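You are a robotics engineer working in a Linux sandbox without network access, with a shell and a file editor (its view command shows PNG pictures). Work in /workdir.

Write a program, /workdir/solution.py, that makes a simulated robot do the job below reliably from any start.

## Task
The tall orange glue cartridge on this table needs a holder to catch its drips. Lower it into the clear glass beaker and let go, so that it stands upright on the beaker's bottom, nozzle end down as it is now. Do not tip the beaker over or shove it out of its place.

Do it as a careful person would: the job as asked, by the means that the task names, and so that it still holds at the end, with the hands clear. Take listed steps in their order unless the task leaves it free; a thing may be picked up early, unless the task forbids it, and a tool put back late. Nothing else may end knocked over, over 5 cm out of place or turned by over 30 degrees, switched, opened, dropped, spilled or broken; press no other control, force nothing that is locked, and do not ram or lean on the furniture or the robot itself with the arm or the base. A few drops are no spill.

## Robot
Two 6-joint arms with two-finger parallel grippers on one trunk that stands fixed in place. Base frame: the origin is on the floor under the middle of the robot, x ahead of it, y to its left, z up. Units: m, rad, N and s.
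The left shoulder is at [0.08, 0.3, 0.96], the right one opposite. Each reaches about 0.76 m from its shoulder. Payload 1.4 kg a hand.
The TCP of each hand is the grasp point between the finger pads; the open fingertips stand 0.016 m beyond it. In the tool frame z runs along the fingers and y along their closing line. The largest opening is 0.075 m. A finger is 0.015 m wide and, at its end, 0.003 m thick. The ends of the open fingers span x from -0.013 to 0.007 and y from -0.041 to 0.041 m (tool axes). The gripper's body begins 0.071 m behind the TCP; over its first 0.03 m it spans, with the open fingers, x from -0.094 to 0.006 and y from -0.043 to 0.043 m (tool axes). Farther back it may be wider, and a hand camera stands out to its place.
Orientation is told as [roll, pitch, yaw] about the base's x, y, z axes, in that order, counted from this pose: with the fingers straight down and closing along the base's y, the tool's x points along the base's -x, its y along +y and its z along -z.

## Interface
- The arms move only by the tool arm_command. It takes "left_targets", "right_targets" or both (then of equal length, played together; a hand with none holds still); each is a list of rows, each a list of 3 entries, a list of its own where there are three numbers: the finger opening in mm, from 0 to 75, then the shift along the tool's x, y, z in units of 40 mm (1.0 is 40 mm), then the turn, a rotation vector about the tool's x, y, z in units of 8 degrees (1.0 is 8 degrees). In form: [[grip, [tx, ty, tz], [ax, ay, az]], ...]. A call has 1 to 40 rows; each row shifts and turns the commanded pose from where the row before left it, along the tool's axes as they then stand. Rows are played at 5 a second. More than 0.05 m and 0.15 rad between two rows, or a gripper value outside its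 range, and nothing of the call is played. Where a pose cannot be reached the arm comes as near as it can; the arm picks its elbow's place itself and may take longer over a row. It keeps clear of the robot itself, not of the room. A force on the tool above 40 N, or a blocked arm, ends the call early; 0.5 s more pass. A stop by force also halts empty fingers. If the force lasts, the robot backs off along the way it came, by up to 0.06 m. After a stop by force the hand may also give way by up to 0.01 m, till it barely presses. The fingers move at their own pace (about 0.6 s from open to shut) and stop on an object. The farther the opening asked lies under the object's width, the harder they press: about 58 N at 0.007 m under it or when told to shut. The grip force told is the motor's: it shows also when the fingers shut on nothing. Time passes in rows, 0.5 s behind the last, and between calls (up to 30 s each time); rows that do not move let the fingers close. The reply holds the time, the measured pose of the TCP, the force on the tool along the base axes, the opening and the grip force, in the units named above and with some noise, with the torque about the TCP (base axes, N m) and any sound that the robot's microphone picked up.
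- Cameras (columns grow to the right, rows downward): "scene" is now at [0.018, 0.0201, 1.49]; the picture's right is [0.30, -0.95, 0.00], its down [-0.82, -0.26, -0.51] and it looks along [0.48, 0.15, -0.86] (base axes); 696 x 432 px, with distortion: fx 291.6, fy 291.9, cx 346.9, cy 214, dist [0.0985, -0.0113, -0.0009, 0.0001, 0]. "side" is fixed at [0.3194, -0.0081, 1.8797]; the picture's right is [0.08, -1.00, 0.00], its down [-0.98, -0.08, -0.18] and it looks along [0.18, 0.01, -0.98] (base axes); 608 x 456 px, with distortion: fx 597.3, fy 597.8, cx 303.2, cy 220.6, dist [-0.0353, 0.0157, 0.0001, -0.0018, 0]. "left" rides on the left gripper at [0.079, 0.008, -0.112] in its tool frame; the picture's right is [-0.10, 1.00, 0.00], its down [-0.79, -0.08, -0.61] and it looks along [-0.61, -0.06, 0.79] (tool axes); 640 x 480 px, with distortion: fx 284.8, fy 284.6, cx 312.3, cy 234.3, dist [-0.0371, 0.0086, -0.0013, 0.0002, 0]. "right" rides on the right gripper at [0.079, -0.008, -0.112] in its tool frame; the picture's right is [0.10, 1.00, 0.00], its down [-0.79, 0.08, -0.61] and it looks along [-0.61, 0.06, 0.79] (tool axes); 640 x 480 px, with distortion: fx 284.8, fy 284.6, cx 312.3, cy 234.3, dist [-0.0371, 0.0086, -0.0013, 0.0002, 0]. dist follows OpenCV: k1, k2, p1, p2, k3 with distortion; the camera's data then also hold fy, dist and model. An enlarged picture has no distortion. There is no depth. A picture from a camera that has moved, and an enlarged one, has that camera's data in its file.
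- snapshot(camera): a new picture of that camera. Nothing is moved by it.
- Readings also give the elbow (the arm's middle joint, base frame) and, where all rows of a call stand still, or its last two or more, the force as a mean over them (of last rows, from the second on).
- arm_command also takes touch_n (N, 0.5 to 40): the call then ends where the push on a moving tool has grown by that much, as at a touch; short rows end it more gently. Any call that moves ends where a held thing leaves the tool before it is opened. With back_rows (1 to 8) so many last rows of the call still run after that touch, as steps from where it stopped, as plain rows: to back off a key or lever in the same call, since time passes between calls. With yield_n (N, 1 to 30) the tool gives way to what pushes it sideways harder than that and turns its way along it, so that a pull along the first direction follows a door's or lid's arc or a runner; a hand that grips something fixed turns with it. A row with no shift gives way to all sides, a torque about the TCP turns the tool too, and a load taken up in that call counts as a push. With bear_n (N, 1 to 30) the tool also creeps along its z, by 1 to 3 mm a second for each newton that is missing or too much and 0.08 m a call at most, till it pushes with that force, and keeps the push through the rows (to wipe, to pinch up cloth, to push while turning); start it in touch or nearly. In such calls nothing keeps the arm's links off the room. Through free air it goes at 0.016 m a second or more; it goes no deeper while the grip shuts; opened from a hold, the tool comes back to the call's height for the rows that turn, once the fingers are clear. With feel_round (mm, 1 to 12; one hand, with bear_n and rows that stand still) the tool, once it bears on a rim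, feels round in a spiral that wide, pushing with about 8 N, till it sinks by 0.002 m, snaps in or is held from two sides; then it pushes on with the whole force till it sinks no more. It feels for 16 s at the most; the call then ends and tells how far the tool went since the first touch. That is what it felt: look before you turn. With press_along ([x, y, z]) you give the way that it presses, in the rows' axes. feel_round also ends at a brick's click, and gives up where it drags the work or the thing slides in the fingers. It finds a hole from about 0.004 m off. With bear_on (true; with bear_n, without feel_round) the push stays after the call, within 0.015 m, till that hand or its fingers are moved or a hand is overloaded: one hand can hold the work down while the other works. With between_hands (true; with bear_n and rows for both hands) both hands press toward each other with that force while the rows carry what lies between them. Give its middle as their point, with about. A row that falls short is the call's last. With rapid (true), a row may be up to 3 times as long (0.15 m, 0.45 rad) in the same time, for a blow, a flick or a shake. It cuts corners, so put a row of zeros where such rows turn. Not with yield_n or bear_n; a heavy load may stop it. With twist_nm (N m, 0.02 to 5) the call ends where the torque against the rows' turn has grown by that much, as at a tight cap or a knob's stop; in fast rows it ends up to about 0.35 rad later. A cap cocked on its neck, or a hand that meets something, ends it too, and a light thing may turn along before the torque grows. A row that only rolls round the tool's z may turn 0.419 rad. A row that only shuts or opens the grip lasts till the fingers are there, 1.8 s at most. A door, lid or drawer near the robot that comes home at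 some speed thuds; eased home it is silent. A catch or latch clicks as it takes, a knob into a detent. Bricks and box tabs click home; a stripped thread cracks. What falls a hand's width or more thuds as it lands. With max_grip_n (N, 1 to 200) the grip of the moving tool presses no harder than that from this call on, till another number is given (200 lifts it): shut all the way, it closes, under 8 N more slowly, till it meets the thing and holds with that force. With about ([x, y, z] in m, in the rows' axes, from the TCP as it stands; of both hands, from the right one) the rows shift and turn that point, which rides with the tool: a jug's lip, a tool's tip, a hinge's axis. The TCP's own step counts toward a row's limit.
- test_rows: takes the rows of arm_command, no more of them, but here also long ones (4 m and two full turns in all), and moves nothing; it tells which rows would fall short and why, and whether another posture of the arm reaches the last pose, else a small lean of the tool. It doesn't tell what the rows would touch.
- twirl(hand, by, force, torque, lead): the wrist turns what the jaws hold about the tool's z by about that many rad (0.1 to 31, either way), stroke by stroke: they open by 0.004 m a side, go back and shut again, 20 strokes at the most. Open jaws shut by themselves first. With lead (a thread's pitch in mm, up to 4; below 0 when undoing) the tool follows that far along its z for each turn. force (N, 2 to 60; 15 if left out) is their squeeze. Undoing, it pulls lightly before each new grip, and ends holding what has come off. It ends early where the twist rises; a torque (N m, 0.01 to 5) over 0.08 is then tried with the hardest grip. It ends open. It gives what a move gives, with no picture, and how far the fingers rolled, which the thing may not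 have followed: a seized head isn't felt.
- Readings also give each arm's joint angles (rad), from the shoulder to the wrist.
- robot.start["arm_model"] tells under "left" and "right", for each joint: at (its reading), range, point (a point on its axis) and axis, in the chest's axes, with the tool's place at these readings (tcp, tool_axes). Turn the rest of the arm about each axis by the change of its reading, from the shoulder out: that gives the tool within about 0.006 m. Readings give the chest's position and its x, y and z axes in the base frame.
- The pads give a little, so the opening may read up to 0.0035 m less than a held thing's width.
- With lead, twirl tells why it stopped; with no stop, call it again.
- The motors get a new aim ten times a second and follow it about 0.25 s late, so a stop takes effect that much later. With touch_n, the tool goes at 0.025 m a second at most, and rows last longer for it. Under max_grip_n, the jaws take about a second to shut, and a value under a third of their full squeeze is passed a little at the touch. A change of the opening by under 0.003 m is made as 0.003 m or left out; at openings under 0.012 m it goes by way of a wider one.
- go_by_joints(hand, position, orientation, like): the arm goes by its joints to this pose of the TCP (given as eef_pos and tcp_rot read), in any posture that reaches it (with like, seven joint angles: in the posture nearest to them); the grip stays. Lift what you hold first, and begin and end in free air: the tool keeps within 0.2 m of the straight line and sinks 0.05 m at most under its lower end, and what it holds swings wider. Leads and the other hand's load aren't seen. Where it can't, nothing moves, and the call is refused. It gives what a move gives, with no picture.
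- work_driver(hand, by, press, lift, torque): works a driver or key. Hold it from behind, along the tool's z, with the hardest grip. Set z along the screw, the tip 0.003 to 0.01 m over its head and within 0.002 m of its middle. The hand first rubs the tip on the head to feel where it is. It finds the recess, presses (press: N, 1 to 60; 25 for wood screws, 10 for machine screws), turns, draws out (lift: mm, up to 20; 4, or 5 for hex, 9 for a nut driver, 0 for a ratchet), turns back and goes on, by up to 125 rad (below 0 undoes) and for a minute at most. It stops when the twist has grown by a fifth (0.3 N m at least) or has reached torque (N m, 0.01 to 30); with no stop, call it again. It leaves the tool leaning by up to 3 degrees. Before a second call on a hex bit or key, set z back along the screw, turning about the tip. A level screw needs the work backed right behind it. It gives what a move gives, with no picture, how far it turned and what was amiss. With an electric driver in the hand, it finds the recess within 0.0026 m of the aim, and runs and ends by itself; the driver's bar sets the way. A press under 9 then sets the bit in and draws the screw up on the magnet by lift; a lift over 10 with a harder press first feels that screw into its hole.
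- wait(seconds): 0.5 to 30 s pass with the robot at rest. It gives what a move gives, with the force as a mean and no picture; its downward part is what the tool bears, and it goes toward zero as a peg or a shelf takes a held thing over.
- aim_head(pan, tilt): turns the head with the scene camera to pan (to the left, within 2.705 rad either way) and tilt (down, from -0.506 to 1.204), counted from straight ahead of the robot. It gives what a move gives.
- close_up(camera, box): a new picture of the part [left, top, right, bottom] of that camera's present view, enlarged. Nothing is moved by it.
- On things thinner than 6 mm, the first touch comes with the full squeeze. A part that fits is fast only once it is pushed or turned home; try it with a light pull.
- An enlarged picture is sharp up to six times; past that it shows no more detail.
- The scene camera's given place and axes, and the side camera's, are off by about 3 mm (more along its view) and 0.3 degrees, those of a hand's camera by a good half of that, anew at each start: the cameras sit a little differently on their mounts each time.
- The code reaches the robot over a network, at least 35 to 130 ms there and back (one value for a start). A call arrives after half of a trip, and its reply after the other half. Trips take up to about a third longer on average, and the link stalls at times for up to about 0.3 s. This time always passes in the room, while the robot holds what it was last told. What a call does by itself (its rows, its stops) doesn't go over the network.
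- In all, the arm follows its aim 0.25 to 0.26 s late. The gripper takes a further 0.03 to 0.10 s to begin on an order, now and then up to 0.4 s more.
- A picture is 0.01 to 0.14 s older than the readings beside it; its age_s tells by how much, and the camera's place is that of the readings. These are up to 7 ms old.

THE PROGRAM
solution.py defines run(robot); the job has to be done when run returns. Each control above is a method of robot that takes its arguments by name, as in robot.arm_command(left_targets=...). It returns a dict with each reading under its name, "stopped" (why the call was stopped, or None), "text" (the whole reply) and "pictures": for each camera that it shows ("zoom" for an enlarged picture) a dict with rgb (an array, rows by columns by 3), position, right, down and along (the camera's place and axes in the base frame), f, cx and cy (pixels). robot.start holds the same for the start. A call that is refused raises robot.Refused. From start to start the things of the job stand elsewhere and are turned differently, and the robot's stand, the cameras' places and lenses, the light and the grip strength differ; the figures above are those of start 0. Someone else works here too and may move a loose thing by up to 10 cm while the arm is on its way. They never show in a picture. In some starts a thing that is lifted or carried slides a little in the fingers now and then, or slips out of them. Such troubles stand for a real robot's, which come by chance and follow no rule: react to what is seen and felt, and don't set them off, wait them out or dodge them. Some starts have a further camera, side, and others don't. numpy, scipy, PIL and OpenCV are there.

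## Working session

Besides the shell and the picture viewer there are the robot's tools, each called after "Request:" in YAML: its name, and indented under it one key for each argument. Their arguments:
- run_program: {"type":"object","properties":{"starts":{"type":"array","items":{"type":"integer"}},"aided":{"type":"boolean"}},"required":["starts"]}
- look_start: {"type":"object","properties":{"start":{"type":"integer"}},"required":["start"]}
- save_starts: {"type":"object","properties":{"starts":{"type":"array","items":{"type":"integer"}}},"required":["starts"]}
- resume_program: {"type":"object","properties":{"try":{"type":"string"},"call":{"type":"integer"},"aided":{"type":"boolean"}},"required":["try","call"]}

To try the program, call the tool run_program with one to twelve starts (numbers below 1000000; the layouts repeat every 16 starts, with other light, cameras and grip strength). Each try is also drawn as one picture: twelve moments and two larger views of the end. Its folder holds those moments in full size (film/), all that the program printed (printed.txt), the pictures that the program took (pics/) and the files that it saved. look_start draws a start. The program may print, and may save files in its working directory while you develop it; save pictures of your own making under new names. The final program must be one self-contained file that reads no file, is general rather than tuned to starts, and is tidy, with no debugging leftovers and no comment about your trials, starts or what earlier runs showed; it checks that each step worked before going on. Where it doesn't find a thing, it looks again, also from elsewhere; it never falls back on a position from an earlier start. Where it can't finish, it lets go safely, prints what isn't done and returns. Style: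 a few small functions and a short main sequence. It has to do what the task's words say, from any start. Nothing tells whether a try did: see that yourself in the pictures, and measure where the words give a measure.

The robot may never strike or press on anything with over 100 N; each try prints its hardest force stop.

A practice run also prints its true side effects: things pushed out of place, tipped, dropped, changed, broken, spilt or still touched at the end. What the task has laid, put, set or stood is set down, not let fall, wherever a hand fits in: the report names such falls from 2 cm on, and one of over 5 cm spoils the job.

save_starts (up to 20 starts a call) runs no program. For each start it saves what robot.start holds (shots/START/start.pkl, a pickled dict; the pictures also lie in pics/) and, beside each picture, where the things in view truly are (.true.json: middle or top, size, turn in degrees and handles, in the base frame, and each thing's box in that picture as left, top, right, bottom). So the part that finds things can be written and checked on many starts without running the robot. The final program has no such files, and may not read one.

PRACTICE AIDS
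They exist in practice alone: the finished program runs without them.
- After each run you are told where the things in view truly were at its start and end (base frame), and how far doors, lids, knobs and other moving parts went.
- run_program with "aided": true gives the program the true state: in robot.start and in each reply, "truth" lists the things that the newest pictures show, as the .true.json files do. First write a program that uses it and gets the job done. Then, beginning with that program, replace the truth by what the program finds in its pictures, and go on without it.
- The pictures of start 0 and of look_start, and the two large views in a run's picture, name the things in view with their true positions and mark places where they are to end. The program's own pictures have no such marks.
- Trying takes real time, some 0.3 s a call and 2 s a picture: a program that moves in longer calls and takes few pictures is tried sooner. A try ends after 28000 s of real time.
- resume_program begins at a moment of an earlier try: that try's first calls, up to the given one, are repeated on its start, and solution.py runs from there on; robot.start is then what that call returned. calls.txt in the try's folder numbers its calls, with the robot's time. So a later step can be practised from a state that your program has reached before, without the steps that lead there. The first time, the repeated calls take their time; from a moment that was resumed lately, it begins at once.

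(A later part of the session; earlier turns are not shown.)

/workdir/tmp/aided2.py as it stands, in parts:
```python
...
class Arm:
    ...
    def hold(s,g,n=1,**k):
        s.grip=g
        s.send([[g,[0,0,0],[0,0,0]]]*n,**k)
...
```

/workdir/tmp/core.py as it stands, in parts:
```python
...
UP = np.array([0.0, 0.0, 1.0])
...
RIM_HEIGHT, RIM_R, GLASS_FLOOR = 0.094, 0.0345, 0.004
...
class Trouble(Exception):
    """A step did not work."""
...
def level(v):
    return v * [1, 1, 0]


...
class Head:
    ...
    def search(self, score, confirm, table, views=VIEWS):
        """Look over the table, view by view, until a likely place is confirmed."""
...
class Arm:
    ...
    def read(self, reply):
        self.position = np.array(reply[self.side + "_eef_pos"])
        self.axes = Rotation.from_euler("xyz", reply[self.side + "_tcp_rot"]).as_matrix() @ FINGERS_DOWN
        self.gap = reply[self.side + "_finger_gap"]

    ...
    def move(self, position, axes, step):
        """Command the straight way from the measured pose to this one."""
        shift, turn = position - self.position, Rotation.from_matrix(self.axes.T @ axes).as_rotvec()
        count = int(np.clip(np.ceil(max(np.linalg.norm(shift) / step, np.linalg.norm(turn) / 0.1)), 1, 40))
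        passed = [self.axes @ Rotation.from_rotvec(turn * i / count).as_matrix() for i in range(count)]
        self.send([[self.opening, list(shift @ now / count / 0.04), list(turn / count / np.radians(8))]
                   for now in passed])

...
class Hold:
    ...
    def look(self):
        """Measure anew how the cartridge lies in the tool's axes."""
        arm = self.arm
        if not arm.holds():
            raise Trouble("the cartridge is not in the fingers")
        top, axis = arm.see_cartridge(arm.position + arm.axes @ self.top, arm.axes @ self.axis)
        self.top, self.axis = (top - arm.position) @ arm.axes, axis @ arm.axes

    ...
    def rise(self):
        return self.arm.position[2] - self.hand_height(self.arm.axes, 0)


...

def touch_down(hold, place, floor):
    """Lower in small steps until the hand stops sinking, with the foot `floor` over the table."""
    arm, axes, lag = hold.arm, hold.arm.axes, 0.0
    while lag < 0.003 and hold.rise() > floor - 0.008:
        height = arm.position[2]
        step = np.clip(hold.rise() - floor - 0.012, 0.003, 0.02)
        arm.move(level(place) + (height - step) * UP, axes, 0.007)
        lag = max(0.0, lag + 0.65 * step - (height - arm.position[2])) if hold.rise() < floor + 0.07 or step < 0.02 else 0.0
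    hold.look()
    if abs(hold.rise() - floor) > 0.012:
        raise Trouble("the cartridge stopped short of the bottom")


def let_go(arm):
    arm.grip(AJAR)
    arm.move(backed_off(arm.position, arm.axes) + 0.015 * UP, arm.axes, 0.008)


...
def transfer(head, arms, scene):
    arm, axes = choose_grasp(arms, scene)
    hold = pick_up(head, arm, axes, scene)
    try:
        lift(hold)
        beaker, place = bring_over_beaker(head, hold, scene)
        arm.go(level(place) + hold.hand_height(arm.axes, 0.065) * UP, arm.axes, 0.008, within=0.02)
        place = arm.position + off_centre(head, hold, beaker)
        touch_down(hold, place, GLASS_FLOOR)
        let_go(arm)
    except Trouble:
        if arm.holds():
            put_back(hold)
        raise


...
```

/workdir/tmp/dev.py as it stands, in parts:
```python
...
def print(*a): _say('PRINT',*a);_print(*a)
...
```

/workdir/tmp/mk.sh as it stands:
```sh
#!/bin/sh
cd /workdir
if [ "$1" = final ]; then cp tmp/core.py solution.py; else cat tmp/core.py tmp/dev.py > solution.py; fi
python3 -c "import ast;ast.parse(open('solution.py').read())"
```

```bash
cd /workdir; cut -c1-170 runs/007_start17/trace.txt | sed -n 5,90p; echo; cut -c1-170 runs/007_start30/trace.txt | sed -n 10,100p
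```

```text
5 survey/search/aim aim_head {'pan': -0.026660348374597947, 'tilt': 0.9123679075463543}
6 survey/search/aim snapshot scene glu [698 37 905] t0 lab [676 -54 897] t0
7 survey/search close_up scene glu [698 37 905] t0 lab [676 -54 897] t0
8 survey/search/see_cartridge close_up scene glu [698 37 905] t0 lab [676 -54 897] t0
    fit cart foot [700 38 844] mid [701 39 899] lean [0.4 0.4] s 1.15
9 survey/search/aim snapshot scene glu [698 37 905] t0 lab [676 -54 897] t0
10 survey/search close_up scene glu [698 37 905] t0 lab [676 -54 897] t0
11 survey/search/see_beaker close_up scene glu [698 37 905] t0 lab [676 -54 897] t0
    fit beak foot [681 -53 844] mid [681 -53 899] lean [0. 0.] s 0.72
12 pick_up/go t16.9 r 23 [674 14 1068] [ -1. -76.  32.] gap 0.0621 F [-12.  -6.  -4.] 
13 pick_up/see_cartridge close_up scene glu [698 37 905] t0 lab [676 -54 897] t0
    fit cart foot [705 39 840] mid [705 39 895] lean [0.9 0.2] s 1.13
14 pick_up/go t18.5 r 4 [671 19 978] [ -1. -75.  33.] gap 0.0621 F [9. 4. 2.] 
15 pick_up/see_cartridge snapshot right glu [698 37 905] t0 lab [676 -54 897] t0
    fit cart foot [697 51 876] mid [695 47 931] lean [-2.9 -4.9] s 0.93
16 pick_up/go t19.7 r 2 [675 32 1001] [  8. -75.  26.] gap 0.0621 F [-13.  -7.  -0.] 
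17 pick_up/go t20.6 r 1 [676 32 989] [  9. -74.  24.] gap 0.0621 F [-13.  -7.  -2.] 
18 pick_up/see_cartridge snapshot right glu [698 37 905] t0 lab [676 -54 897] t0
    fit cart foot [699 53 875] mid [696 48 929] lean [-4.  -5.3] s 0.88
19 pick_up/go t21.8 r 2 [692 43 979] [ 10. -75.  24.] gap 0.0621 F [-12.  -6.  -2.] 
20 pick_up/go t22.6 r 1 [691 43 976] [ 10. -75.  24.] gap 0.0621 F [-8. -5. -1.] 
21 pick_up/see_cartridge snapshot right glu [698 37 905] t0 lab [676 -54 897] t0
    fit cart foot [697 52 873] mid [695 47 928] lean [-2.6 -5. ] s 0.90
22 pick_up/go t23.6 r 1 [692 43 974] [ 10. -74.  24.] gap 0.0621 F [-1. -1.  1.] 
23 pick_up/see_cartridge snapshot right glu [698 37 905] t0 lab [676 -54 897] t0
    fit cart foot [702 53 874] mid [696 47 928] lean [-5.5 -6.5] s 0.91
24 pick_up/grip t25.9 r 1 [692 42 970] [ 11. -75.  22.] gap 0.0307 F [2. 2. 0.] 
25 pick_up/__init__/_look snapshot right glu [698 37 905] t0 lab [676 -54 897] t0
    fit cart foot [699 51 873] mid [695 46 928] lean [-4.2 -4.9] s 0.90
    hold top [-11 1 -4] axis [-53.4   1.1 -20.8] rise 
26 lift/go t27.3 r 3 [691 42 988] [ 11. -74.  22.] gap 0.0307 F [-4. -4. -1.] 
27 lift/go t29.5 r 8 [657 24 1077] [ 10. -73.  23.] gap 0.0307 F [-4. -2. -5.] 
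28 lift/go t30.5 r 2 [656 22 1094] [ 11. -74.  22.] gap 0.0307 F [ 2.  2. -2.] 
29 lift/_look/look snapshot right glu [662 19 1018] t1 lab [676 -54 897] t0
    fit cart foot [663 33 988] mid [660 28 1043] lean [-2.6 -4.9] s 0.91
    hold top [-4 0 0] axis [-53.8   0.2 -19.8] rise [115]
30 bring_over_beaker/go t32.5 r 6 [678 -52 1105] [  9. -76.  13.] gap 0.0307 F [9. 4. 2.] 
31 bring_over_beaker/_look/look snapshot right glu [684 -53 1030] t3 lab [676 -54 897] t0
    fit cart foot [690 -44 1000] mid [684 -48 1054] lean [-6.5 -4.7] s 0.89
    hold top [-4 -1 -1] axis [-53.3   0.2 -21.1] rise [126]
32 bring_over_beaker/see_beaker close_up scene glu [684 -54 1030] t3 lab [676 -54 897] t0
    fit beak foot [681 -53 844] mid [681 -53 899] lean [0. 0.] s 0.67
33 bring_over_beaker/off_centre close_up scene glu [684 -54 1030] t3 lab [676 -54 897] t0
    fit cart foot [688 -53 971] mid [687 -52 1026] lean [-0.6  1.2] s 0.79
34 go t35.4 r 8 [674 -52 1044] [  9. -76.  13.] gap 0.0307 F [ 6.  3. -0.] 
35 off_centre close_up scene glu [682 -55 970] t3 lab [676 -54 897] t0
    fit cart foot [686 -53 909] mid [684 -53 964] lean [-1.6 -0.3] s 0.52
36 touch_down t36.8 r 3 [672 -52 1024] [  9. -76.  13.] gap 0.0306 F [4. 2. 1.] 
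37 touch_down t38.0 r 3 [671 -53 1011] [  9. -76.  13.] gap 0.0306 F [6. 1. 1.] 
38 touch_down t39.2 r 3 [671 -54 1003] [  9. -77.  12.] gap 0.0306 F [-8. -3. -1.] 
39 touch_down t40.2 r 2 [670 -53 996] [  9. -76.  12.] gap 0.0306 F [-6. -2. -1.] 
40 touch_down t41.0 r 1 [670 -53 990] [  9. -76.  13.] gap 0.0306 F [-7. -2. -2.] 
41 touch_down t41.9 r 1 [672 -51 990] [  9. -76.  13.] gap 0.0306 F [2. 1. 0.] 
42 touch_down t42.6 r 1 [673 -52 990] [ 10. -76.  12.] gap 0.0306 F [-1. -1.  2.] 
43 touch_down/_look/look snapshot right glu [680 -56 917] t4 lab [676 -54 897] t0
    fit cart foot [685 -45 885] mid [679 -49 940] lean [-6.2 -4.1] s 0.82
    hold top [-4 -0 -1] axis [-53.6   0.7 -20.4] rise [12]
44 let_go/grip t43.9 r 1 [673 -52 990] [ 10. -76.  12.] gap 0.0426 F [-3. -1.  0.] 
45 let_go t46.0 r 8 [646 -64 1036] [ 10. -77.  12.] gap 0.0426 F [ 6.  2. -0.] 
46 park t47.6 r 5 [613 -77 1072] [ 10. -77.  12.] gap 0.0426 F [5. 2. 1.] 
47 park t50.6 r 12 [361 -461 1100] [  0. -60. -29.] gap 0.0426 F [-1.  1. -4.] 
48 survey/search/aim snapshot scene glu [685 -56 909] t0 lab [676 -54 897] t0
49 survey/search close_up scene glu [685 -56 909] t0 lab [676 -54 897] t0
50 survey/search/see_cartridge close_up scene glu [685 -56 909] t0 lab [676 -54 897] t0
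    fit cart foot [687 -55 847] mid [688 -55 902] lean [1.2 0. ] s 1.10
51 survey/search/aim snapshot scene glu [685 -56 909] t0 lab [676 -54 897] t0
52 survey/search close_up scene glu [685 -56 909] t0 lab [676 -54 897] t0
53 survey/search/see_beaker close_up scene glu [685 -56 909] t0 lab [676 -54 897] t0
    fit beak foot [678 -53 847] mid [678 -53 902] lean [0. 0.] s 0.67
PRINT Done: the cartridge stands upright in the beaker.

9 survey/search/aim snapshot scene glu [661 133 905] t0 lab [541 -51 897] t0
10 survey/search close_up scene glu [661 133 905] t0 lab [541 -51 897] t0
11 survey/search/see_beaker close_up scene glu [661 133 905] t0 lab [541 -51 897] t0
    fit beak foot [547 -49 844] mid [547 -49 899] lean [0. 0.] s 0.82
12 pick_up/go t16.0 l 17 [629 148 1070] [  0. -56.  -4.] gap 0.062 F [-12.   4.  -7.] 
13 pick_up/see_cartridge close_up scene glu [661 133 905] t0 lab [541 -51 897] t0
    fit cart foot [669 136 839] mid [670 136 894] lean [0.3 0. ] s 1.23
14 pick_up/go t17.7 l 4 [626 137 973] [  0. -54.  -6.] gap 0.062 F [ 5. -0.  1.] 
15 pick_up/see_cartridge snapshot left glu [661 133 905] t0 lab [541 -51 897] t0
    fit cart foot [662 128 855] mid [661 129 910] lean [-1.1  0.9] s 1.05
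16 pick_up/go t19.0 l 2 [637 132 981] [ -1. -56.  -5.] gap 0.062 F [-10.   4.  -3.] 
17 pick_up/go t19.8 l 1 [640 131 973] [ -1. -55.  -4.] gap 0.062 F [-4.  2. -0.] 
18 pick_up/see_cartridge snapshot left glu [661 133 905] t0 lab [541 -51 897] t0
    fit cart foot [662 128 854] mid [661 128 909] lean [-1.1  0.6] s 1.06
19 pick_up/go t21.3 l 3 [653 128 955] [ -1. -54.  -4.] gap 0.062 F [-7.  3. -2.] 
20 pick_up/go t22.2 l 1 [657 127 956] [ -2. -55.  -4.] gap 0.062 F [-7.  1. -2.] 
21 pick_up/go t23.0 l 1 [658 128 958] [ -2. -55.  -4.] gap 0.062 F [-2. -1.  1.] 
22 pick_up/go t23.8 l 1 [656 130 952] [ -1. -55.  -5.] gap 0.062 F [-11.   4.  -2.] 
23 pick_up/see_cartridge snapshot left glu [661 133 905] t0 lab [541 -51 897] t0
    fit cart foot [663 130 854] mid [661 131 909] lean [-2.   0.8] s 1.06
24 pick_up/go t24.9 l 1 [656 131 950] [ -1. -55.  -4.] gap 0.062 F [ 8. -2.  1.] 
25 pick_up/go t25.7 l 1 [656 132 950] [ -1. -55.  -4.] gap 0.062 F [ 2. -2. -1.] 
26 pick_up/go t26.5 l 1 [656 132 953] [ -1. -55.  -4.] gap 0.062 F [ 4. -1. -1.] 
27 pick_up/go t27.4 l 1 [655 132 957] [ -1. -55.  -4.] gap 0.062 F [ 7. -3.  1.] 
28 pick_up/see_cartridge snapshot left glu [661 133 905] t0 lab [541 -51 897] t0
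    fit cart foot [663 130 855] mid [662 131 910] lean [-1.5  1. ] s 1.08
29 pick_up/grip t29.6 l 1 [654 132 957] [ -1. -55.  -4.] gap 0.0304 F [ 1.  0. -1.] 
30 pick_up/__init__/_look snapshot left glu [661 133 905] t0 lab [541 -51 897] t0
    fit cart foot [663 130 854] mid [662 131 909] lean [-1.1  0.6] s 1.09
    hold top [-10 -1 1] axis [-46.4  -0.2 -33.7] rise 
31 lift/go t31.1 l 3 [651 134 970] [ -1. -54.  -4.] gap 0.0304 F [-2. -1. -3.] 
32 lift/go t33.0 l 8 [643 136 1033] [ -2. -55.  -4.] gap 0.0 F [-3.  2. -2.] stopped in row 4 (left hand): the held thing left the tool; the commanded pose is now the mea
PRINT Trouble: the left arm was stopped: stopped in row 4 (left hand): the held thing left the tool; the commanded pose is now the measured one.
33 park t34.6 l 5 [612 141 1066] [ -2. -56.  -4.] gap 0.0 F [ 7. -1.  2.] 
34 park t37.5 l 11 [356 461 1108] [ -0. -61.  29.] gap 0.0 F [3. 1. 1.] 
35 survey/search/aim snapshot scene glu [653 136 905] t0 lab [541 -51 897] t0
36 survey/search close_up scene glu [653 136 905] t0 lab [541 -51 897] t0
37 survey/search/see_cartridge close_up scene glu [653 136 905] t0 lab [541 -51 897] t0
    fit cart foot [659 139 842] mid [659 139 897] lean [0.1 0. ] s 1.21
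38 survey/search/aim snapshot scene glu [653 136 905] t0 lab [541 -51 897] t0
39 survey/search close_up scene glu [653 136 905] t0 lab [541 -51 897] t0
40 survey/search/see_beaker close_up scene glu [653 136 905] t0 lab [541 -51 897] t0
    fit beak foot [548 -49 842] mid [548 -49 897] lean [0. 0.] s 0.81
41 pick_up/go t44.8 l 17 [617 142 1063] [ -1. -55.  -4.] gap 0.0624 F [-11.   4.  -5.] 
42 pick_up/see_cartridge close_up scene glu [653 136 905] t0 lab [541 -51 897] t0
    fit cart foot [661 139 840] mid [661 139 895] lean [0.1 0.1] s 1.20
43 pick_up/go t46.5 l 4 [619 140 974] [ -0. -54.  -5.] gap 0.0624 F [ 4. -1.  2.] 
44 pick_up/see_cartridge snapshot left glu [653 136 905] t0 lab [541 -51 897] t0
    fit cart foot [654 131 853] mid [653 132 908] lean [-1.1  0.8] s 1.05
45 pick_up/go t47.8 l 2 [628 136 973] [ -1. -55.  -4.] gap 0.0624 F [-10.   5.  -3.] 
46 pick_up/see_cartridge snapshot left glu [653 136 905] t0 lab [541 -51 897] t0
    fit cart foot [655 131 854] mid [653 131 909] lean [-1.2  0.7] s 1.06
47 pick_up/go t49.3 l 3 [648 132 956] [ -1. -55.  -4.] gap 0.0624 F [-11.   4.  -2.] 
48 pick_up/see_cartridge snapshot left glu [653 136 905] t0 lab [541 -51 897] t0
    fit cart foot [654 131 854] mid [653 132 909] lean [-1.2  1.1] s 1.09
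49 pick_up/grip t51.8 l 1 [649 130 957] [ -1. -55.  -4.] gap 0.0304 F [ 2. -0.  1.] 
50 pick_up/__init__/_look snapshot left glu [653 132 905] t0 lab [541 -51 897] t0
    fit cart foot [654 128 854] mid [653 129 909] lean [-1.2  0.6] s 1.07
    hold top [-7 -1 -1] axis [-46.4  -0.3 -33.7] rise 
51 lift/go t53.2 l 3 [649 130 975] [ -1. -55.  -5.] gap 0.0304 F [-7.  2. -2.] 
52 lift/go t55.5 l 8 [632 137 1081] [ -1. -55.  -4.] gap 0.0304 F [-13.   4.  -8.] 
53 lift/_look/look snapshot left glu [635 138 1030] t0 lab [541 -51 897] t0
    fit cart foot [639 134 978] mid [638 135 1033] lean [-1.2  1.1] s 0.99
    hold top [-8 -1 0] axis [-46.2   0.3 -33.9] rise [124]
54 bring_over_beaker/go t59.2 l 14 [545 -43 1088] [ -0. -55. -34.] gap 0.03 F [-6.  5. -4.] 
55 bring_over_beaker/go t60.0 l 1 [544 -45 1086] [ -0. -55. -35.] gap 0.03 F [ 1. -1.  3.] 
56 bring_over_beaker/_look/look snapshot left glu [549 -44 1025] t1 lab [541 -51 897] t0
    fit cart foot [549 -50 973] mid [549 -50 1028] lean [-0.2  0.4] s 1.05
    hold top [-2 -1 7] axis [-46.7   0.  -33.1] rise [120]
57 bring_over_beaker/see_beaker close_up scene glu [549 -44 1025] t1 lab [541 -51 897] t0
    fit beak foot [549 -49 842] mid [549 -49 897] lean [0. 0.] s 0.79
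58 bring_over_beaker/off_centre close_up scene glu [549 -44 1025] t1 lab [541 -51 897] t0
    fit cart foot [555 -42 962] mid [555 -42 1017] lean [-0.5 -0.1] s 1.01
59 bring_over_beaker/go t61.6 l 1 [539 -52 1074] [ -0. -54. -35.] gap 0.03 F [-3.  3. -4.] 
60 bring_over_beaker/go t62.6 l 2 [538 -52 1089] [ -0. -56. -35.] gap 0.03 F [ 6. -5.  2.] 
61 bring_over_beaker/_look/look snapshot left glu [543 -52 1027] t1 lab [541 -51 897] t0
    fit cart foot [543 -58 976] mid [543 -57 1031] lean [-0.7  0.8] s 1.05
    hold top [-2 -1 7] axis [-46.8   0.1 -33.1] rise [123]
62 bring_over_beaker/see_beaker close_up scene glu [543 -52 1027] t1 lab [541 -51 897] t0
    fit beak foot [548 -49 842] mid [548 -49 897] lean [0. 0.] s 0.74
63 bring_over_beaker/off_centre close_up scene glu [543 -52 1027] t1 lab [541 -51 897] t0
    fit cart foot [548 -50 965] mid [547 -50 1020] lean [-0.9 -0.2] s 1.07
64 go t65.6 l 8 [539 -53 1030] [ -0. -56. -35.] gap 0.03 F [ 6. -4.  1.] 
65 off_centre close_up scene glu [544 -53 968] t1 lab [541 -51 897] t0
    fit cart foot [550 -51 906] mid [548 -51 961] lean [-1.4 -0.2] s 0.84
66 touch_down t67.2 l 3 [538 -52 1010] [ -0. -56. -35.] gap 0.03 F [ 6. -4.  2.] 
67 touch_down t68.4 l 3 [540 -52 995] [ -0. -56. -35.] gap 0.03 F [ 5. -3.  0.] 
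68 touch_down t69.4 l 2 [539 -52 985] [ -1. -56. -35.] gap 0.03 F [ 4. -3.  2.] 
69 touch_down t70.3 l 1 [539 -51 984] [ -1. -56. -35.] gap 0.03 F [ 2. -2.  1.] 
70 touch_down t71.1 l 1 [538 -51 983] [ -0. -56. -35.] gap 0.03 F [-1. -0. -1.] 
71 touch_down t71.9 l 1 [538 -51 983] [ -0. -56. -35.] gap 0.03 F [ 2. -3.  2.] 
```

View /workdir/runs/007_start30/film.png

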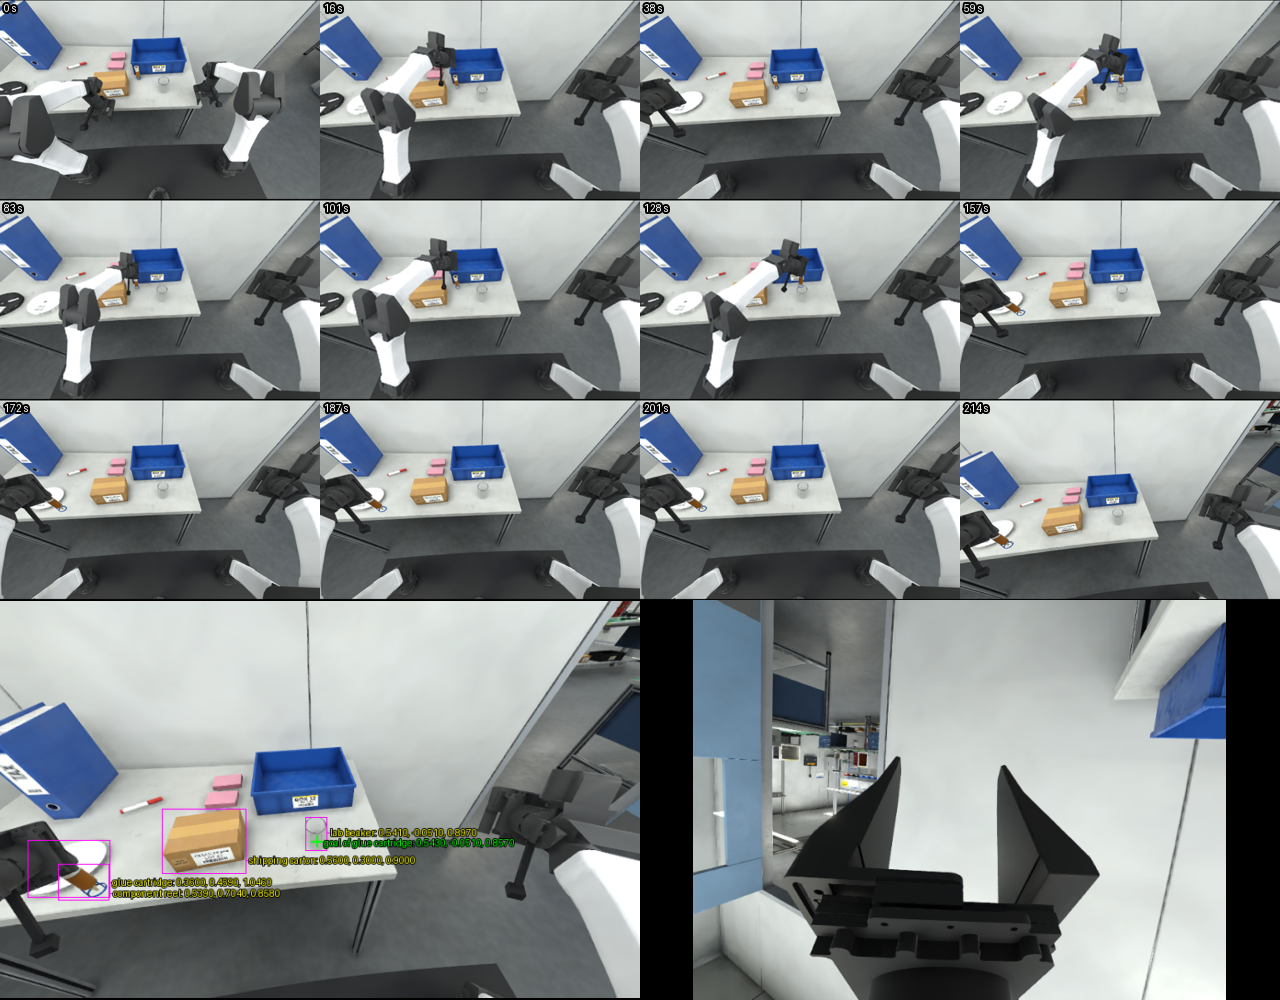

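```bash
cd /workdir; cut -c1-150 runs/007_start30/trace.txt | sed -n '101,125p;150,235p' | grep -v "survey\|fit beak"; ls runs/007_start30 runs/007_start30/film
```

```text
72 touch_down/_look/look snapshot left glu [543 -51 922] t1 lab [541 -51 897] t0
    fit cart foot [544 -56 871] mid [543 -55 926] lean [-0.8  0.6] s 0.93
    hold top [-1 -0 6] axis [-46.7  -0.1 -33.2] rise [17]
73 put_back/go t74.4 l 8 [538 -51 1088] [ -0. -56. -35.] gap 0.03 F [-7.  6. -5.] 
74 put_back/go t77.9 l 14 [628 136 1092] [ -1. -56.  -5.] gap 0.03 F [-5.  1. -2.] 
75 put_back/go t80.4 l 9 [646 129 996] [ -1. -56.  -4.] gap 0.03 F [ 7. -2.  3.] 
76 put_back/touch_down t81.6 l 3 [648 131 982] [ -1. -56.  -4.] gap 0.03 F [ 1. -0.  2.] 
77 put_back/touch_down t82.4 l 1 [647 131 976] [ -1. -56.  -4.] gap 0.03 F [-2.  0.  0.] 
78 put_back/touch_down t83.3 l 1 [647 131 972] [ -1. -56.  -4.] gap 0.03 F [ 1. -0.  0.] 
79 put_back/touch_down t84.1 l 1 [648 129 970] [ -1. -56.  -4.] gap 0.03 F [ 3. -0.  3.] 
80 put_back/touch_down t84.9 l 1 [651 129 970] [ -1. -57.  -4.] gap 0.03 F [ 5. -2.  2.] 
81 put_back/touch_down t85.7 l 1 [650 129 970] [ -1. -57.  -4.] gap 0.03 F [3. 0. 2.] 
82 put_back/touch_down/_look snapshot left glu [657 131 906] t2 lab [541 -51 897] t0
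    fit cart foot [661 127 854] mid [658 127 909] lean [-2.5  0.8] s 1.02
    hold top [2 -1 8] axis [-46.5  -0.2 -33.4] rise [0]
83 put_back/let_go/grip t87.0 l 1 [647 131 966] [ -1. -56.  -5.] gap 0.042 F [-3.  1. -1.] 
84 put_back/let_go t89.2 l 8 [614 134 1009] [  0. -55.  -5.] gap 0.042 F [ 5. -1.  2.] 
PRINT Trouble: the cartridge stopped short of the bottom.
85 park t91.0 l 6 [577 138 1064] [  1. -54.  -6.] gap 0.042 F [ 0.  0. -2.] 
86 park t93.7 l 10 [357 461 1106] [ -2. -61.  31.] gap 0.042 F [3. 0. 2.] 
    fit cart foot [662 133 844] mid [662 133 899] lean [-0.2  0.1] s 1.20
109 pick_up/go t112.8 l 1 [652 129 955] [ -2. -60.  -3.] gap 0.062 F [12. -4.  0.] 
110 pick_up/see_cartridge snapshot left glu [659 130 905] t0 lab [541 -51 897] t0
    fit cart foot [662 124 857] mid [660 125 912] lean [-1.5  1.3] s 1.01
111 pick_up/go t113.9 l 1 [656 125 966] [ -3. -61.  -3.] gap 0.062 F [-7.  2. -3.] 
112 pick_up/go t114.8 l 1 [654 126 965] [ -3. -60.  -3.] gap 0.062 F [-4. -0. -0.] 
113 pick_up/go t115.6 l 1 [656 127 959] [ -2. -60.  -3.] gap 0.062 F [-11.   4.  -1.] 
114 pick_up/see_cartridge snapshot left glu [659 130 905] t0 lab [541 -51 897] t0
    fit cart foot [661 125 853] mid [660 126 908] lean [-0.7  1. ] s 0.97
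115 pick_up/go t116.7 l 1 [656 126 955] [ -2. -60.  -4.] gap 0.062 F [-3.  0.  0.] 
116 pick_up/grip t118.7 l 1 [656 126 954] [ -2. -60.  -4.] gap 0.0304 F [-4.  2. -1.] 
117 pick_up/__init__/_look snapshot left glu [658 129 905] t0 lab [541 -51 897] t0
    fit cart foot [660 123 854] mid [658 124 909] lean [-1.5  1.2] s 1.03
    hold top [-9 -1 -4] axis [-48.6  -0.  -30.3] rise 
118 lift/go t120.2 l 3 [654 127 963] [ -1. -58.  -4.] gap 0.0304 F [-3.  1. -2.] 
119 lift/go t121.2 l 2 [655 126 973] [ -2. -59.  -4.] gap 0.0304 F [ 2. -0. -2.] 
120 lift/go t123.4 l 8 [644 131 1095] [ -3. -61.  -3.] gap 0.0304 F [-14.   4.  -8.] 
121 lift/go t124.4 l 2 [645 128 1087] [ -3. -60.  -3.] gap 0.0304 F [ 2. -0.  2.] 
122 lift/_look/look snapshot left glu [648 131 1034] t1 lab [541 -51 897] t0
    fit cart foot [652 124 984] mid [649 126 1039] lean [-3.8  2.1] s 0.93
    hold top [-6 -0 -3] axis [-47.7   0.5 -31.8] rise [130]
123 bring_over_beaker/go t128.1 l 14 [548 -47 1075] [ -1. -58. -34.] gap 0.0304 F [-8.  5. -3.] 
124 bring_over_beaker/go t128.9 l 1 [546 -48 1083] [ -1. -58. -34.] gap 0.0304 F [-8.  4. -5.] 
125 bring_over_beaker/_look/look snapshot left glu [548 -45 1030] t2 lab [541 -51 897] t0
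    fit cart foot [545 -50 979] mid [547 -50 1034] lean [ 1.7 -0.3] s 0.98
    hold top [-7 -1 -1] axis [-49.1   0.  -29.5] rise [125]
126 bring_over_beaker/see_beaker close_up scene glu [548 -45 1030] t2 lab [541 -51 897] t0
127 bring_over_beaker/off_centre close_up scene glu [548 -45 1030] t2 lab [541 -51 897] t0
    fit cart foot [549 -42 969] mid [551 -43 1024] lean [ 1.4 -0.8] s 0.92
128 bring_over_beaker/go t130.7 l 1 [545 -56 1065] [ -2. -59. -34.] gap 0.0304 F [ 9. -6.  3.] 
129 bring_over_beaker/go t131.7 l 2 [541 -53 1088] [ -2. -61. -33.] gap 0.0304 F [10. -6.  4.] 
130 bring_over_beaker/go t132.5 l 1 [541 -54 1087] [ -2. -61. -33.] gap 0.0304 F [-6.  5. -6.] 
131 bring_over_beaker/go t133.4 l 1 [541 -54 1087] [ -2. -61. -33.] gap 0.0304 F [0. 0. 0.] 
132 bring_over_beaker/_look/look snapshot left glu [546 -53 1034] t2 lab [541 -51 897] t0
    fit cart foot [545 -60 984] mid [545 -58 1039] lean [-0.8  1.7] s 0.97
    hold top [-8 -1 0] axis [-49.4   0.  -29. ] rise [130]
133 bring_over_beaker/see_beaker close_up scene glu [546 -53 1034] t2 lab [541 -51 897] t0
134 bring_over_beaker/off_centre close_up scene glu [546 -53 1034] t2 lab [541 -51 897] t0
    fit cart foot [549 -51 974] mid [549 -51 1029] lean [-0.3  0.7] s 0.92
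135 go t136.6 l 9 [539 -54 1012] [ -2. -60. -33.] gap 0.0304 F [ 6. -5.  0.] 
136 off_centre close_up scene glu [543 -52 958] t0 lab [541 -51 897] t0
    fit cart foot [544 -50 899] mid [545 -50 954] lean [ 1.1 -0.3] s 0.68
137 touch_down t138.0 l 3 [542 -54 1000] [ -2. -61. -33.] gap 0.0304 F [ 3. -2.  1.] 
138 touch_down t139.2 l 3 [542 -53 990] [ -2. -61. -33.] gap 0.0304 F [ 1. -1.  1.] 
139 touch_down/_look/look snapshot left glu [545 -53 938] t2 lab [541 -51 897] t0
    fit cart foot [545 -58 887] mid [544 -56 942] lean [-1.3  1.8] s 0.91
    hold top [-6 -1 -2] axis [-49.1  -0.2 -29.5] rise [33]
140 put_back/go t141.5 l 7 [541 -53 1078] [ -2. -61. -33.] gap 0.0304 F [-1.  0. -0.] 
141 put_back/go t145.1 l 15 [654 124 1080] [ -2. -60.  -5.] gap 0.0304 F [-10.   3.  -5.] 
142 put_back/go t147.4 l 8 [657 126 977] [ -2. -59.  -4.] gap 0.0304 F [ 6. -3.  0.] 
143 put_back/go t148.3 l 1 [656 127 983] [ -2. -60.  -3.] gap 0.0304 F [ 2. -2. -2.] 
144 put_back/touch_down t149.3 l 2 [655 127 974] [ -3. -60.  -3.] gap 0.0304 F [ 5. -3.  0.] 
145 put_back/touch_down t150.1 l 1 [656 127 972] [ -3. -61.  -3.] gap 0.0304 F [ 4. -3.  1.] 
146 put_back/touch_down t151.0 l 1 [656 127 971] [ -3. -61.  -3.] gap 0.0304 F [-4.  2. -2.] 
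147 put_back/touch_down t151.8 l 1 [656 127 970] [ -3. -61.  -3.] gap 0.0304 F [ 4. -2.  0.] 
148 put_back/touch_down/_look snapshot left glu [659 128 918] t1 lab [541 -51 897] t0
    fit cart foot [661 124 867] mid [659 125 922] lean [-2.2  1.2] s 1.03
    hold top [-6 -1 -2] axis [-48.9  -0.2 -29.9] rise [13]
PRINT Trouble: the cartridge stopped short of the bottom.
149 park t154.4 l 9 [621 132 1057] [ -2. -60.  -4.] gap 0.0304 F [-4.  2. -4.] 
150 park t157.4 l 11 [357 459 1100] [ -3. -61.  32.] gap 0.0304 F [-2. -2. -5.] 
    fit cart foot [326 -183 832] mid [322 -181 887] lean [-3.3  1.9] s 0.49
    fit cart foot [649 -48 854] mid [651 -51 908] lean [ 2.3 -3.8] s 0.44
    fit cart foot [659 12 853] mid [657 12 908] lean [-2.1  0.2] s 0.39
    fit cart foot [327 -199 828] mid [325 -198 883] lean [-2.7  1.1] s 0.46
    fit cart foot [688 -13 846] mid [685 -13 901] lean [-3.6  0.2] s 0.41
    fit cart foot [709 39 827] mid [709 39 882] lean [ 0.1 -0.5] s 0.26
    fit cart foot [448 567 853] mid [445 567 907] lean [-3.9  0.7] s 0.54
    fit cart foot [436 552 871] mid [434 552 926] lean [-1.7  0.1] s 0.53
runs/007_start30:
calls.txt
film
film.png
log.pkl
pics
printed.txt
solution.py
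trace.txt

runs/007_start30/film:
00_0s.png
01_16s.png
02_38s.png
03_59s.png
04_83s.png
05_101s.png
06_128s.png
07_157s.png
08_172s.png
09_187s.png
10_201s.png
11_214s.png
```

```bash
cd /workdir; python3 - <<'E'
s=open('tmp/core.py').read()
a=s.index('def touch_down');b=s.index('def let_go')
s=s[:a]+'''def touch_down(hold, place, floor):
    """Lower until the foot is `floor` over the table or the hand is held up; tells if it got there."""
    arm, lag = hold.arm, 0.0
    for _ in range(2):
        while hold.rise() > floor + 0.001 and lag < (0.03 if hold.rise() > floor + 0.004 else 0.01):
            height, step = arm.position[2], np.clip(hold.rise() - floor - 0.003, 0.004, 0.015)
            arm.move(level(place) + (height - step) * UP, arm.axes, 0.007)
            sunk = height - arm.position[2]
            lag = 0.0 if sunk > 0.4 * step else lag + step - sunk
        hold.look()
    return hold.rise() < floor + 0.008


'''+s[b:]
s=s.replace('''        touch_down(hold, place, GLASS_FLOOR)
''','''        if not touch_down(hold, place, GLASS_FLOOR):
            raise Trouble("the cartridge stopped short of the beaker's bottom")
''')
s=s.replace('''        count = int(np.clip(''','''        turn = turn * (np.linalg.norm(turn) > 0.03)  # smaller turns only wind up the wrist's friction
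        count = int(np.clip(''')
open('tmp/core.py','w').write(s)
E
tmp/mk.sh
cat > tmp/st.py <<'E'
import sys,glob,re,os
for pat in sys.argv[1:]:
  for d in sorted(glob.glob(f'runs/{pat}_*'),key=lambda d:int(d.split('start')[1])):
    L=open(d+'/trace.txt').read().split('\n');o=[];last='';B=None;tr=''
    for i,l in enumerate(L):
        m=re.search(r'glu \[(.*?)\] t(\S+)',l)
        if m: tr=m.group(1).split()[2]+'/'+m.group(2)
        m=re.search(r'lab \[(.*?)\]',l)
        if m:
            b=[int(x) for x in m.group(1).split()]
            if B and max(abs(x-y) for x,y in zip(b,B))>2: o.append(f'BEAKER{l.split()[0]}{b}')
            if not B or max(abs(x-y) for x,y in zip(b,B))>2: B=b
        if l[:1].isdigit(): last=l.split()[1]
        m=re.search(r'hold top \[(.*?)\].*rise ?(\S*)',l)
        if m: o.append(f"{last[:4]}({m.group(1).replace(' ',',')}){m.group(2)}"+(f'={tr}' if 'touch' in last else ''))
        if l.startswith('PRINT') and 'Done' not in l: o.append('!'+l[15:60])
    print(d[5:],' '.join(o))
E
```

```text
(no output)
```

Request:
run_program:
  starts: [30,32,33,34,35,36,37,38,39,40,41,42]
  aided: true

```text
start 30: the program ran to its end; ended at 135 s after 180 calls; force stops 0; side effects: cartridge was dropped, not set down; picture: runs/008_start30/film.png
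truly, at the start (base frame, m): glue cartridge middle [0.661, 0.133, 0.905], turned 95.0 degrees; lab beaker middle [0.541, -0.051, 0.897], turned 10.0 degrees; shipping carton middle [0.56, 0.3, 0.9], turned -84.0 degrees
truly, at the end (base frame, m): glue cartridge middle [0.589, 0.029, 0.866], turned 157.0 degrees; lab beaker middle [0.541, -0.052, 0.897], turned 11.0 degrees; shipping carton middle [0.56, 0.3, 0.9], turned -84.0 degrees; component reel middle [0.539, 0.704, 0.858], turned -91.0 degrees
Trouble: the left arm was stopped: stopped in row 6 (left hand): the held thing left the tool; the commanded pose is now the measured one.
Trouble: no standing cartridge is in view.
Trouble: no standing cartridge is in view.
Trouble: no standing cartridge is in view.
Trouble: no standing cartridge is in view.
Trouble: no standing cartridge is in view.
Trouble: no standing cartridge is in view.
Not done: the cartridge does not stand upright in the beaker.

start 32: the program ran to its end; ended at 58 s after 54 calls; force stops 0; side effects: none; picture: runs/008_start32/film.png
truly, at the start (base frame, m): glue cartridge middle [0.625, 0.078, 0.905], turned 23.0 degrees; lab beaker middle [0.533, 0.075, 0.897], turned -153.0 degrees; shipping carton middle [0.61, 0.35, 0.9], turned -84.0 degrees
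truly, at the end (base frame, m): glue cartridge middle [0.538, 0.069, 0.909], turned 30.0 degrees; lab beaker middle [0.532, 0.075, 0.897], turned -153.0 degrees; shipping carton middle [0.61, 0.35, 0.9], turned -84.0 degrees; component reel middle [0.589, 0.754, 0.858], turned -91.0 degrees
Done: the cartridge stands upright in the beaker.

start 33: the program ran to its end; ended at 51 s after 53 calls; force stops 0; side effects: none; picture: runs/008_start33/film.png
truly, at the start (base frame, m): glue cartridge middle [0.698, 0.037, 0.905], turned 93.0 degrees; lab beaker middle [0.676, -0.054, 0.897], turned 6.0 degrees; shipping carton middle [0.61, 0.3, 0.9], turned -84.0 degrees
truly, at the end (base frame, m): glue cartridge middle [0.68, -0.054, 0.909], turned 82.0 degrees; lab beaker middle [0.676, -0.054, 0.897], turned 6.0 degrees; shipping carton middle [0.61, 0.3, 0.9], turned -84.0 degrees; component reel middle [0.589, 0.704, 0.858], turned -91.0 degrees
Done: the cartridge stands upright in the beaker.

start 34: the program ran to its end; ended at 109 s after 113 calls; force stops 0; side effects: none; picture: runs/008_start34/film.png
truly, at the start (base frame, m): glue cartridge middle [0.486, 0.092, 0.905], turned 54.0 degrees; lab beaker middle [0.524, -0.109, 0.897], turned 158.0 degrees; shipping carton middle [0.61, 0.3, 0.9], turned -84.0 degrees
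truly, at the end (base frame, m): glue cartridge middle [0.524, -0.105, 0.909], turned 36.0 degrees; lab beaker middle [0.524, -0.109, 0.897], turned 158.0 degrees; shipping carton middle [0.61, 0.3, 0.9], turned -84.0 degrees; component reel middle [0.589, 0.704, 0.858], turned -91.0 degrees
Trouble: the right arm does not reach its goal.
Done: the cartridge stands upright in the beaker.

start 35: the program ran to its end; ended at 51 s after 54 calls; force stops 0; side effects: none; picture: runs/008_start35/film.png
truly, at the start (base frame, m): glue cartridge middle [0.466, -0.134, 0.905], turned 141.0 degrees; lab beaker middle [0.484, -0.308, 0.897], turned -107.0 degrees; shipping carton middle [0.51, 0.25, 0.9], turned -84.0 degrees; component reel middle [0.489, 0.654, 0.858], turned -91.0 degrees; foam pad middle [0.75, 0.27, 0.863]
truly, at the end (base frame, m): glue cartridge middle [0.484, -0.31, 0.909], turned 111.0 degrees; lab beaker middle [0.484, -0.308, 0.897], turned -107.0 degrees; shipping carton middle [0.51, 0.25, 0.9], turned -84.0 degrees; component reel middle [0.489, 0.654, 0.858], turned -91.0 degrees
Done: the cartridge stands upright in the beaker.

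start 36: the program ran to its end; ended at 61 s after 63 calls; force stops 0; side effects: none; picture: runs/008_start36/film.png
truly, at the start (base frame, m): glue cartridge middle [0.425, 0.098, 0.905], turned 48.0 degrees; lab beaker middle [0.46, -0.06, 0.897], turned 155.0 degrees; shipping carton middle [0.56, 0.35, 0.9], turned -84.0 degrees
truly, at the end (base frame, m): glue cartridge middle [0.459, -0.059, 0.909], turned 32.0 degrees; lab beaker middle [0.46, -0.06, 0.897], turned 155.0 degrees; shipping carton middle [0.56, 0.35, 0.9], turned -84.0 degrees; component reel middle [0.539, 0.754, 0.858], turned -91.0 degrees
Done: the cartridge stands upright in the beaker.

start 37: the program ran to its end; ended at 69 s after 74 calls; force stops 0; side effects: none; picture: runs/008_start37/film.png
truly, at the start (base frame, m): glue cartridge middle [0.601, 0.066, 0.905], turned 155.0 degrees; lab beaker middle [0.601, -0.191, 0.897], turned -62.0 degrees; shipping carton middle [0.56, 0.3, 0.9], turned -84.0 degrees
truly, at the end (base frame, m): glue cartridge middle [0.6, -0.193, 0.909], turned 130.0 degrees; lab beaker middle [0.601, -0.191, 0.897], turned -62.0 degrees; shipping carton middle [0.56, 0.3, 0.9], turned -84.0 degrees; component reel middle [0.539, 0.704, 0.858], turned -91.0 degrees
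Done: the cartridge stands upright in the beaker.

start 38: the program ran to its end; ended at 61 s after 56 calls; force stops 0; side effects: none; picture: runs/008_start38/film.png
truly, at the start (base frame, m): glue cartridge middle [0.526, 0.074, 0.905], turned 180.0 degrees; lab beaker middle [0.522, -0.079, 0.897], turned 43.0 degrees; shipping carton middle [0.56, 0.3, 0.9], turned -84.0 degrees
truly, at the end (base frame, m): glue cartridge middle [0.522, -0.076, 0.909], turned 167.0 degrees; lab beaker middle [0.522, -0.079, 0.897], turned 43.0 degrees; shipping carton middle [0.56, 0.3, 0.9], turned -84.0 degrees; component reel middle [0.539, 0.704, 0.858], turned -91.0 degrees
Done: the cartridge stands upright in the beaker.

start 39: the program ran to its end; ended at 84 s after 83 calls; force stops 0; side effects: none; picture: runs/008_start39/film.png
truly, at the start (base frame, m): glue cartridge middle [0.594, 0.081, 0.905], turned -140.0 degrees; lab beaker middle [0.4, -0.087, 0.897], turned 112.0 degrees; shipping carton middle [0.51, 0.3, 0.9], turned -84.0 degrees; component reel middle [0.489, 0.704, 0.858], turned -91.0 degrees; foam pad middle [0.75, 0.32, 0.863]
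truly, at the end (base frame, m): glue cartridge middle [0.407, -0.09, 0.909], turned 176.0 degrees; lab beaker middle [0.4, -0.083, 0.897], turned 116.0 degrees; shipping carton middle [0.51, 0.3, 0.9], turned -84.0 degrees; component reel middle [0.489, 0.704, 0.858], turned -91.0 degrees; marker pen middle [0.707, 0.55, 0.859], turned -60.0 degrees
Trouble: the left arm was stopped: stopped in row 1 (left hand): the held thing left the tool; the commanded pose is now the measured one.
Done: the cartridge stands upright in the beaker.

start 40: the program ran to its end; ended at 57 s after 57 calls; force stops 0; side effects: none; picture: runs/008_start40/film.png
truly, at the start (base frame, m): glue cartridge middle [0.575, 0.062, 0.905], turned 45.0 degrees; lab beaker middle [0.621, -0.092, 0.897], turned -102.0 degrees; shipping carton middle [0.61, 0.35, 0.9], turned -84.0 degrees
truly, at the end (base frame, m): glue cartridge middle [0.623, -0.094, 0.909], turned 34.0 degrees; lab beaker middle [0.621, -0.092, 0.897], turned -102.0 degrees; shipping carton middle [0.61, 0.35, 0.9], turned -84.0 degrees; component reel middle [0.589, 0.754, 0.858], turned -91.0 degrees
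Done: the cartridge stands upright in the beaker.

start 41: the program ran to its end; ended at 53 s after 50 calls; force stops 0; side effects: none; picture: runs/008_start41/film.png
truly, at the start (base frame, m): glue cartridge middle [0.468, 0.056, 0.905], turned 43.0 degrees; lab beaker middle [0.547, -0.118, 0.897], turned -48.0 degrees; shipping carton middle [0.56, 0.3, 0.9], turned -84.0 degrees
truly, at the end (base frame, m): glue cartridge middle [0.549, -0.119, 0.909], turned 23.0 degrees; lab beaker middle [0.547, -0.118, 0.897], turned -48.0 degrees; shipping carton middle [0.56, 0.3, 0.9], turned -84.0 degrees; component reel middle [0.539, 0.704, 0.858], turned -91.0 degrees
Done: the cartridge stands upright in the beaker.

start 42: the program ran to its end; ended at 56 s after 56 calls; force stops 0; side effects: none; picture: runs/008_start42/film.png
truly, at the start (base frame, m): glue cartridge middle [0.517, 0.125, 0.905], turned -12.0 degrees; lab beaker middle [0.537, -0.067, 0.897], turned -106.0 degrees; shipping carton middle [0.56, 0.3, 0.9], turned -84.0 degrees
truly, at the end (base frame, m): glue cartridge middle [0.538, -0.068, 0.909], turned -49.0 degrees; lab beaker middle [0.537, -0.067, 0.897], turned -107.0 degrees; shipping carton middle [0.56, 0.3, 0.9], turned -84.0 degrees; component reel middle [0.539, 0.704, 0.858], turned -91.0 degrees; marker pen middle [0.698, 0.55, 0.859], turned -60.0 degrees
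Done: the cartridge stands upright in the beaker.
```

```bash
cd /workdir; python3 tmp/st.py 008
```

```text
008_start30 pick(-10,-1,2) lift(7,-1,13)[111] !the left arm was stopped: stopped in row 6 (l !no standing cartridge is in view. !no standing cartridge is in view. !no standing cartridge is in view. !no standing cartridge is in view. !no standing cartridge is in view. !no standing cartridge is in view. ! the cartridge does not stand upright in the 
008_start32 pick(-8,-1,-1) lift(-8,-0,-3)[122] brin(-7,-0,-2)[122] touc(-10,-0,-1)[5]=909/0 touc(-9,-1,-5)[7]=910/3
008_start33 pick(-10,-2,-2) lift(-10,-2,-1)[126] brin(-10,-2,-1)[127] brin(-10,-3,-1)[125] touc(-10,-3,-1)[4]=910/4 touc(-10,-3,-1)[4]=910/4
008_start34 pick(-10,1,-2) put_(-9,-1,-3)[0]=906/2 put_(-9,-1,-3)[0]=906/2 !the right arm does not reach its goal. pick(-9,-1,-3) lift(-9,1,-1)[117] brin(-9,1,-2)[122] brin(-10,1,-2)[128] touc(-10,1,-1)[2]=910/3 touc(-10,1,-1)[2]=910/3
008_start35 pick(-13,1,-1) lift(-13,1,-2)[133] brin(-12,1,-3)[122] touc(-12,1,-4)[3]=909/1 touc(-12,1,-4)[3]=909/1
008_start36 pick(-12,3,-3) lift(-12,3,-4)[127] brin(-12,3,-3)[125] brin(-12,4,-3)[128] touc(-12,3,-3)[3]=909/1 touc(-12,3,-3)[3]=909/1
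008_start37 pick(-8,-1,-6) lift(-8,-1,-5)[129] brin(-7,-1,-9)[124] brin(-7,-1,-8)[129] touc(-15,1,1)[6]=912/3 touc(-8,0,-7)[2]=910/2
008_start38 pick(-10,-1,-2) lift(-11,-2,-1)[120] brin(-11,-2,-0)[127] touc(-14,-1,2)[3]=912/2 touc(-14,-1,2)[3]=912/2
008_start39 pick(-6,-1,-1) !the left arm was stopped: stopped in row 1 (l pick(-9,-0,-1) lift(-10,-1,1)[131] brin(-8,0,-1)[123] brin(-8,-1,-0)[121] touc(-9,0,-0)[8]=910/3 touc(-10,1,0)[8]=910/4 BEAKER78[400, -83, 897]
008_start40 pick(-7,-2,-3) lift(-7,-1,-3)[133] brin(-6,-1,-3)[122] touc(-6,-1,-4)[5]=912/2 touc(-7,-1,-3)[5]=912/2
008_start41 pick(-6,-1,-4) lift(-6,-1,-4)[130] brin(-7,-1,-3)[124] touc(-7,-1,-3)[2]=910/2 touc(-7,-1,-3)[2]=910/2
008_start42 pick(-9,-1,-3) lift(-8,-1,-4)[127] brin(-9,-2,-2)[122] brin(-9,-2,-2)[126] touc(-7,-1,-4)[3]=911/2 touc(-7,-1,-4)[3]=911/2
```

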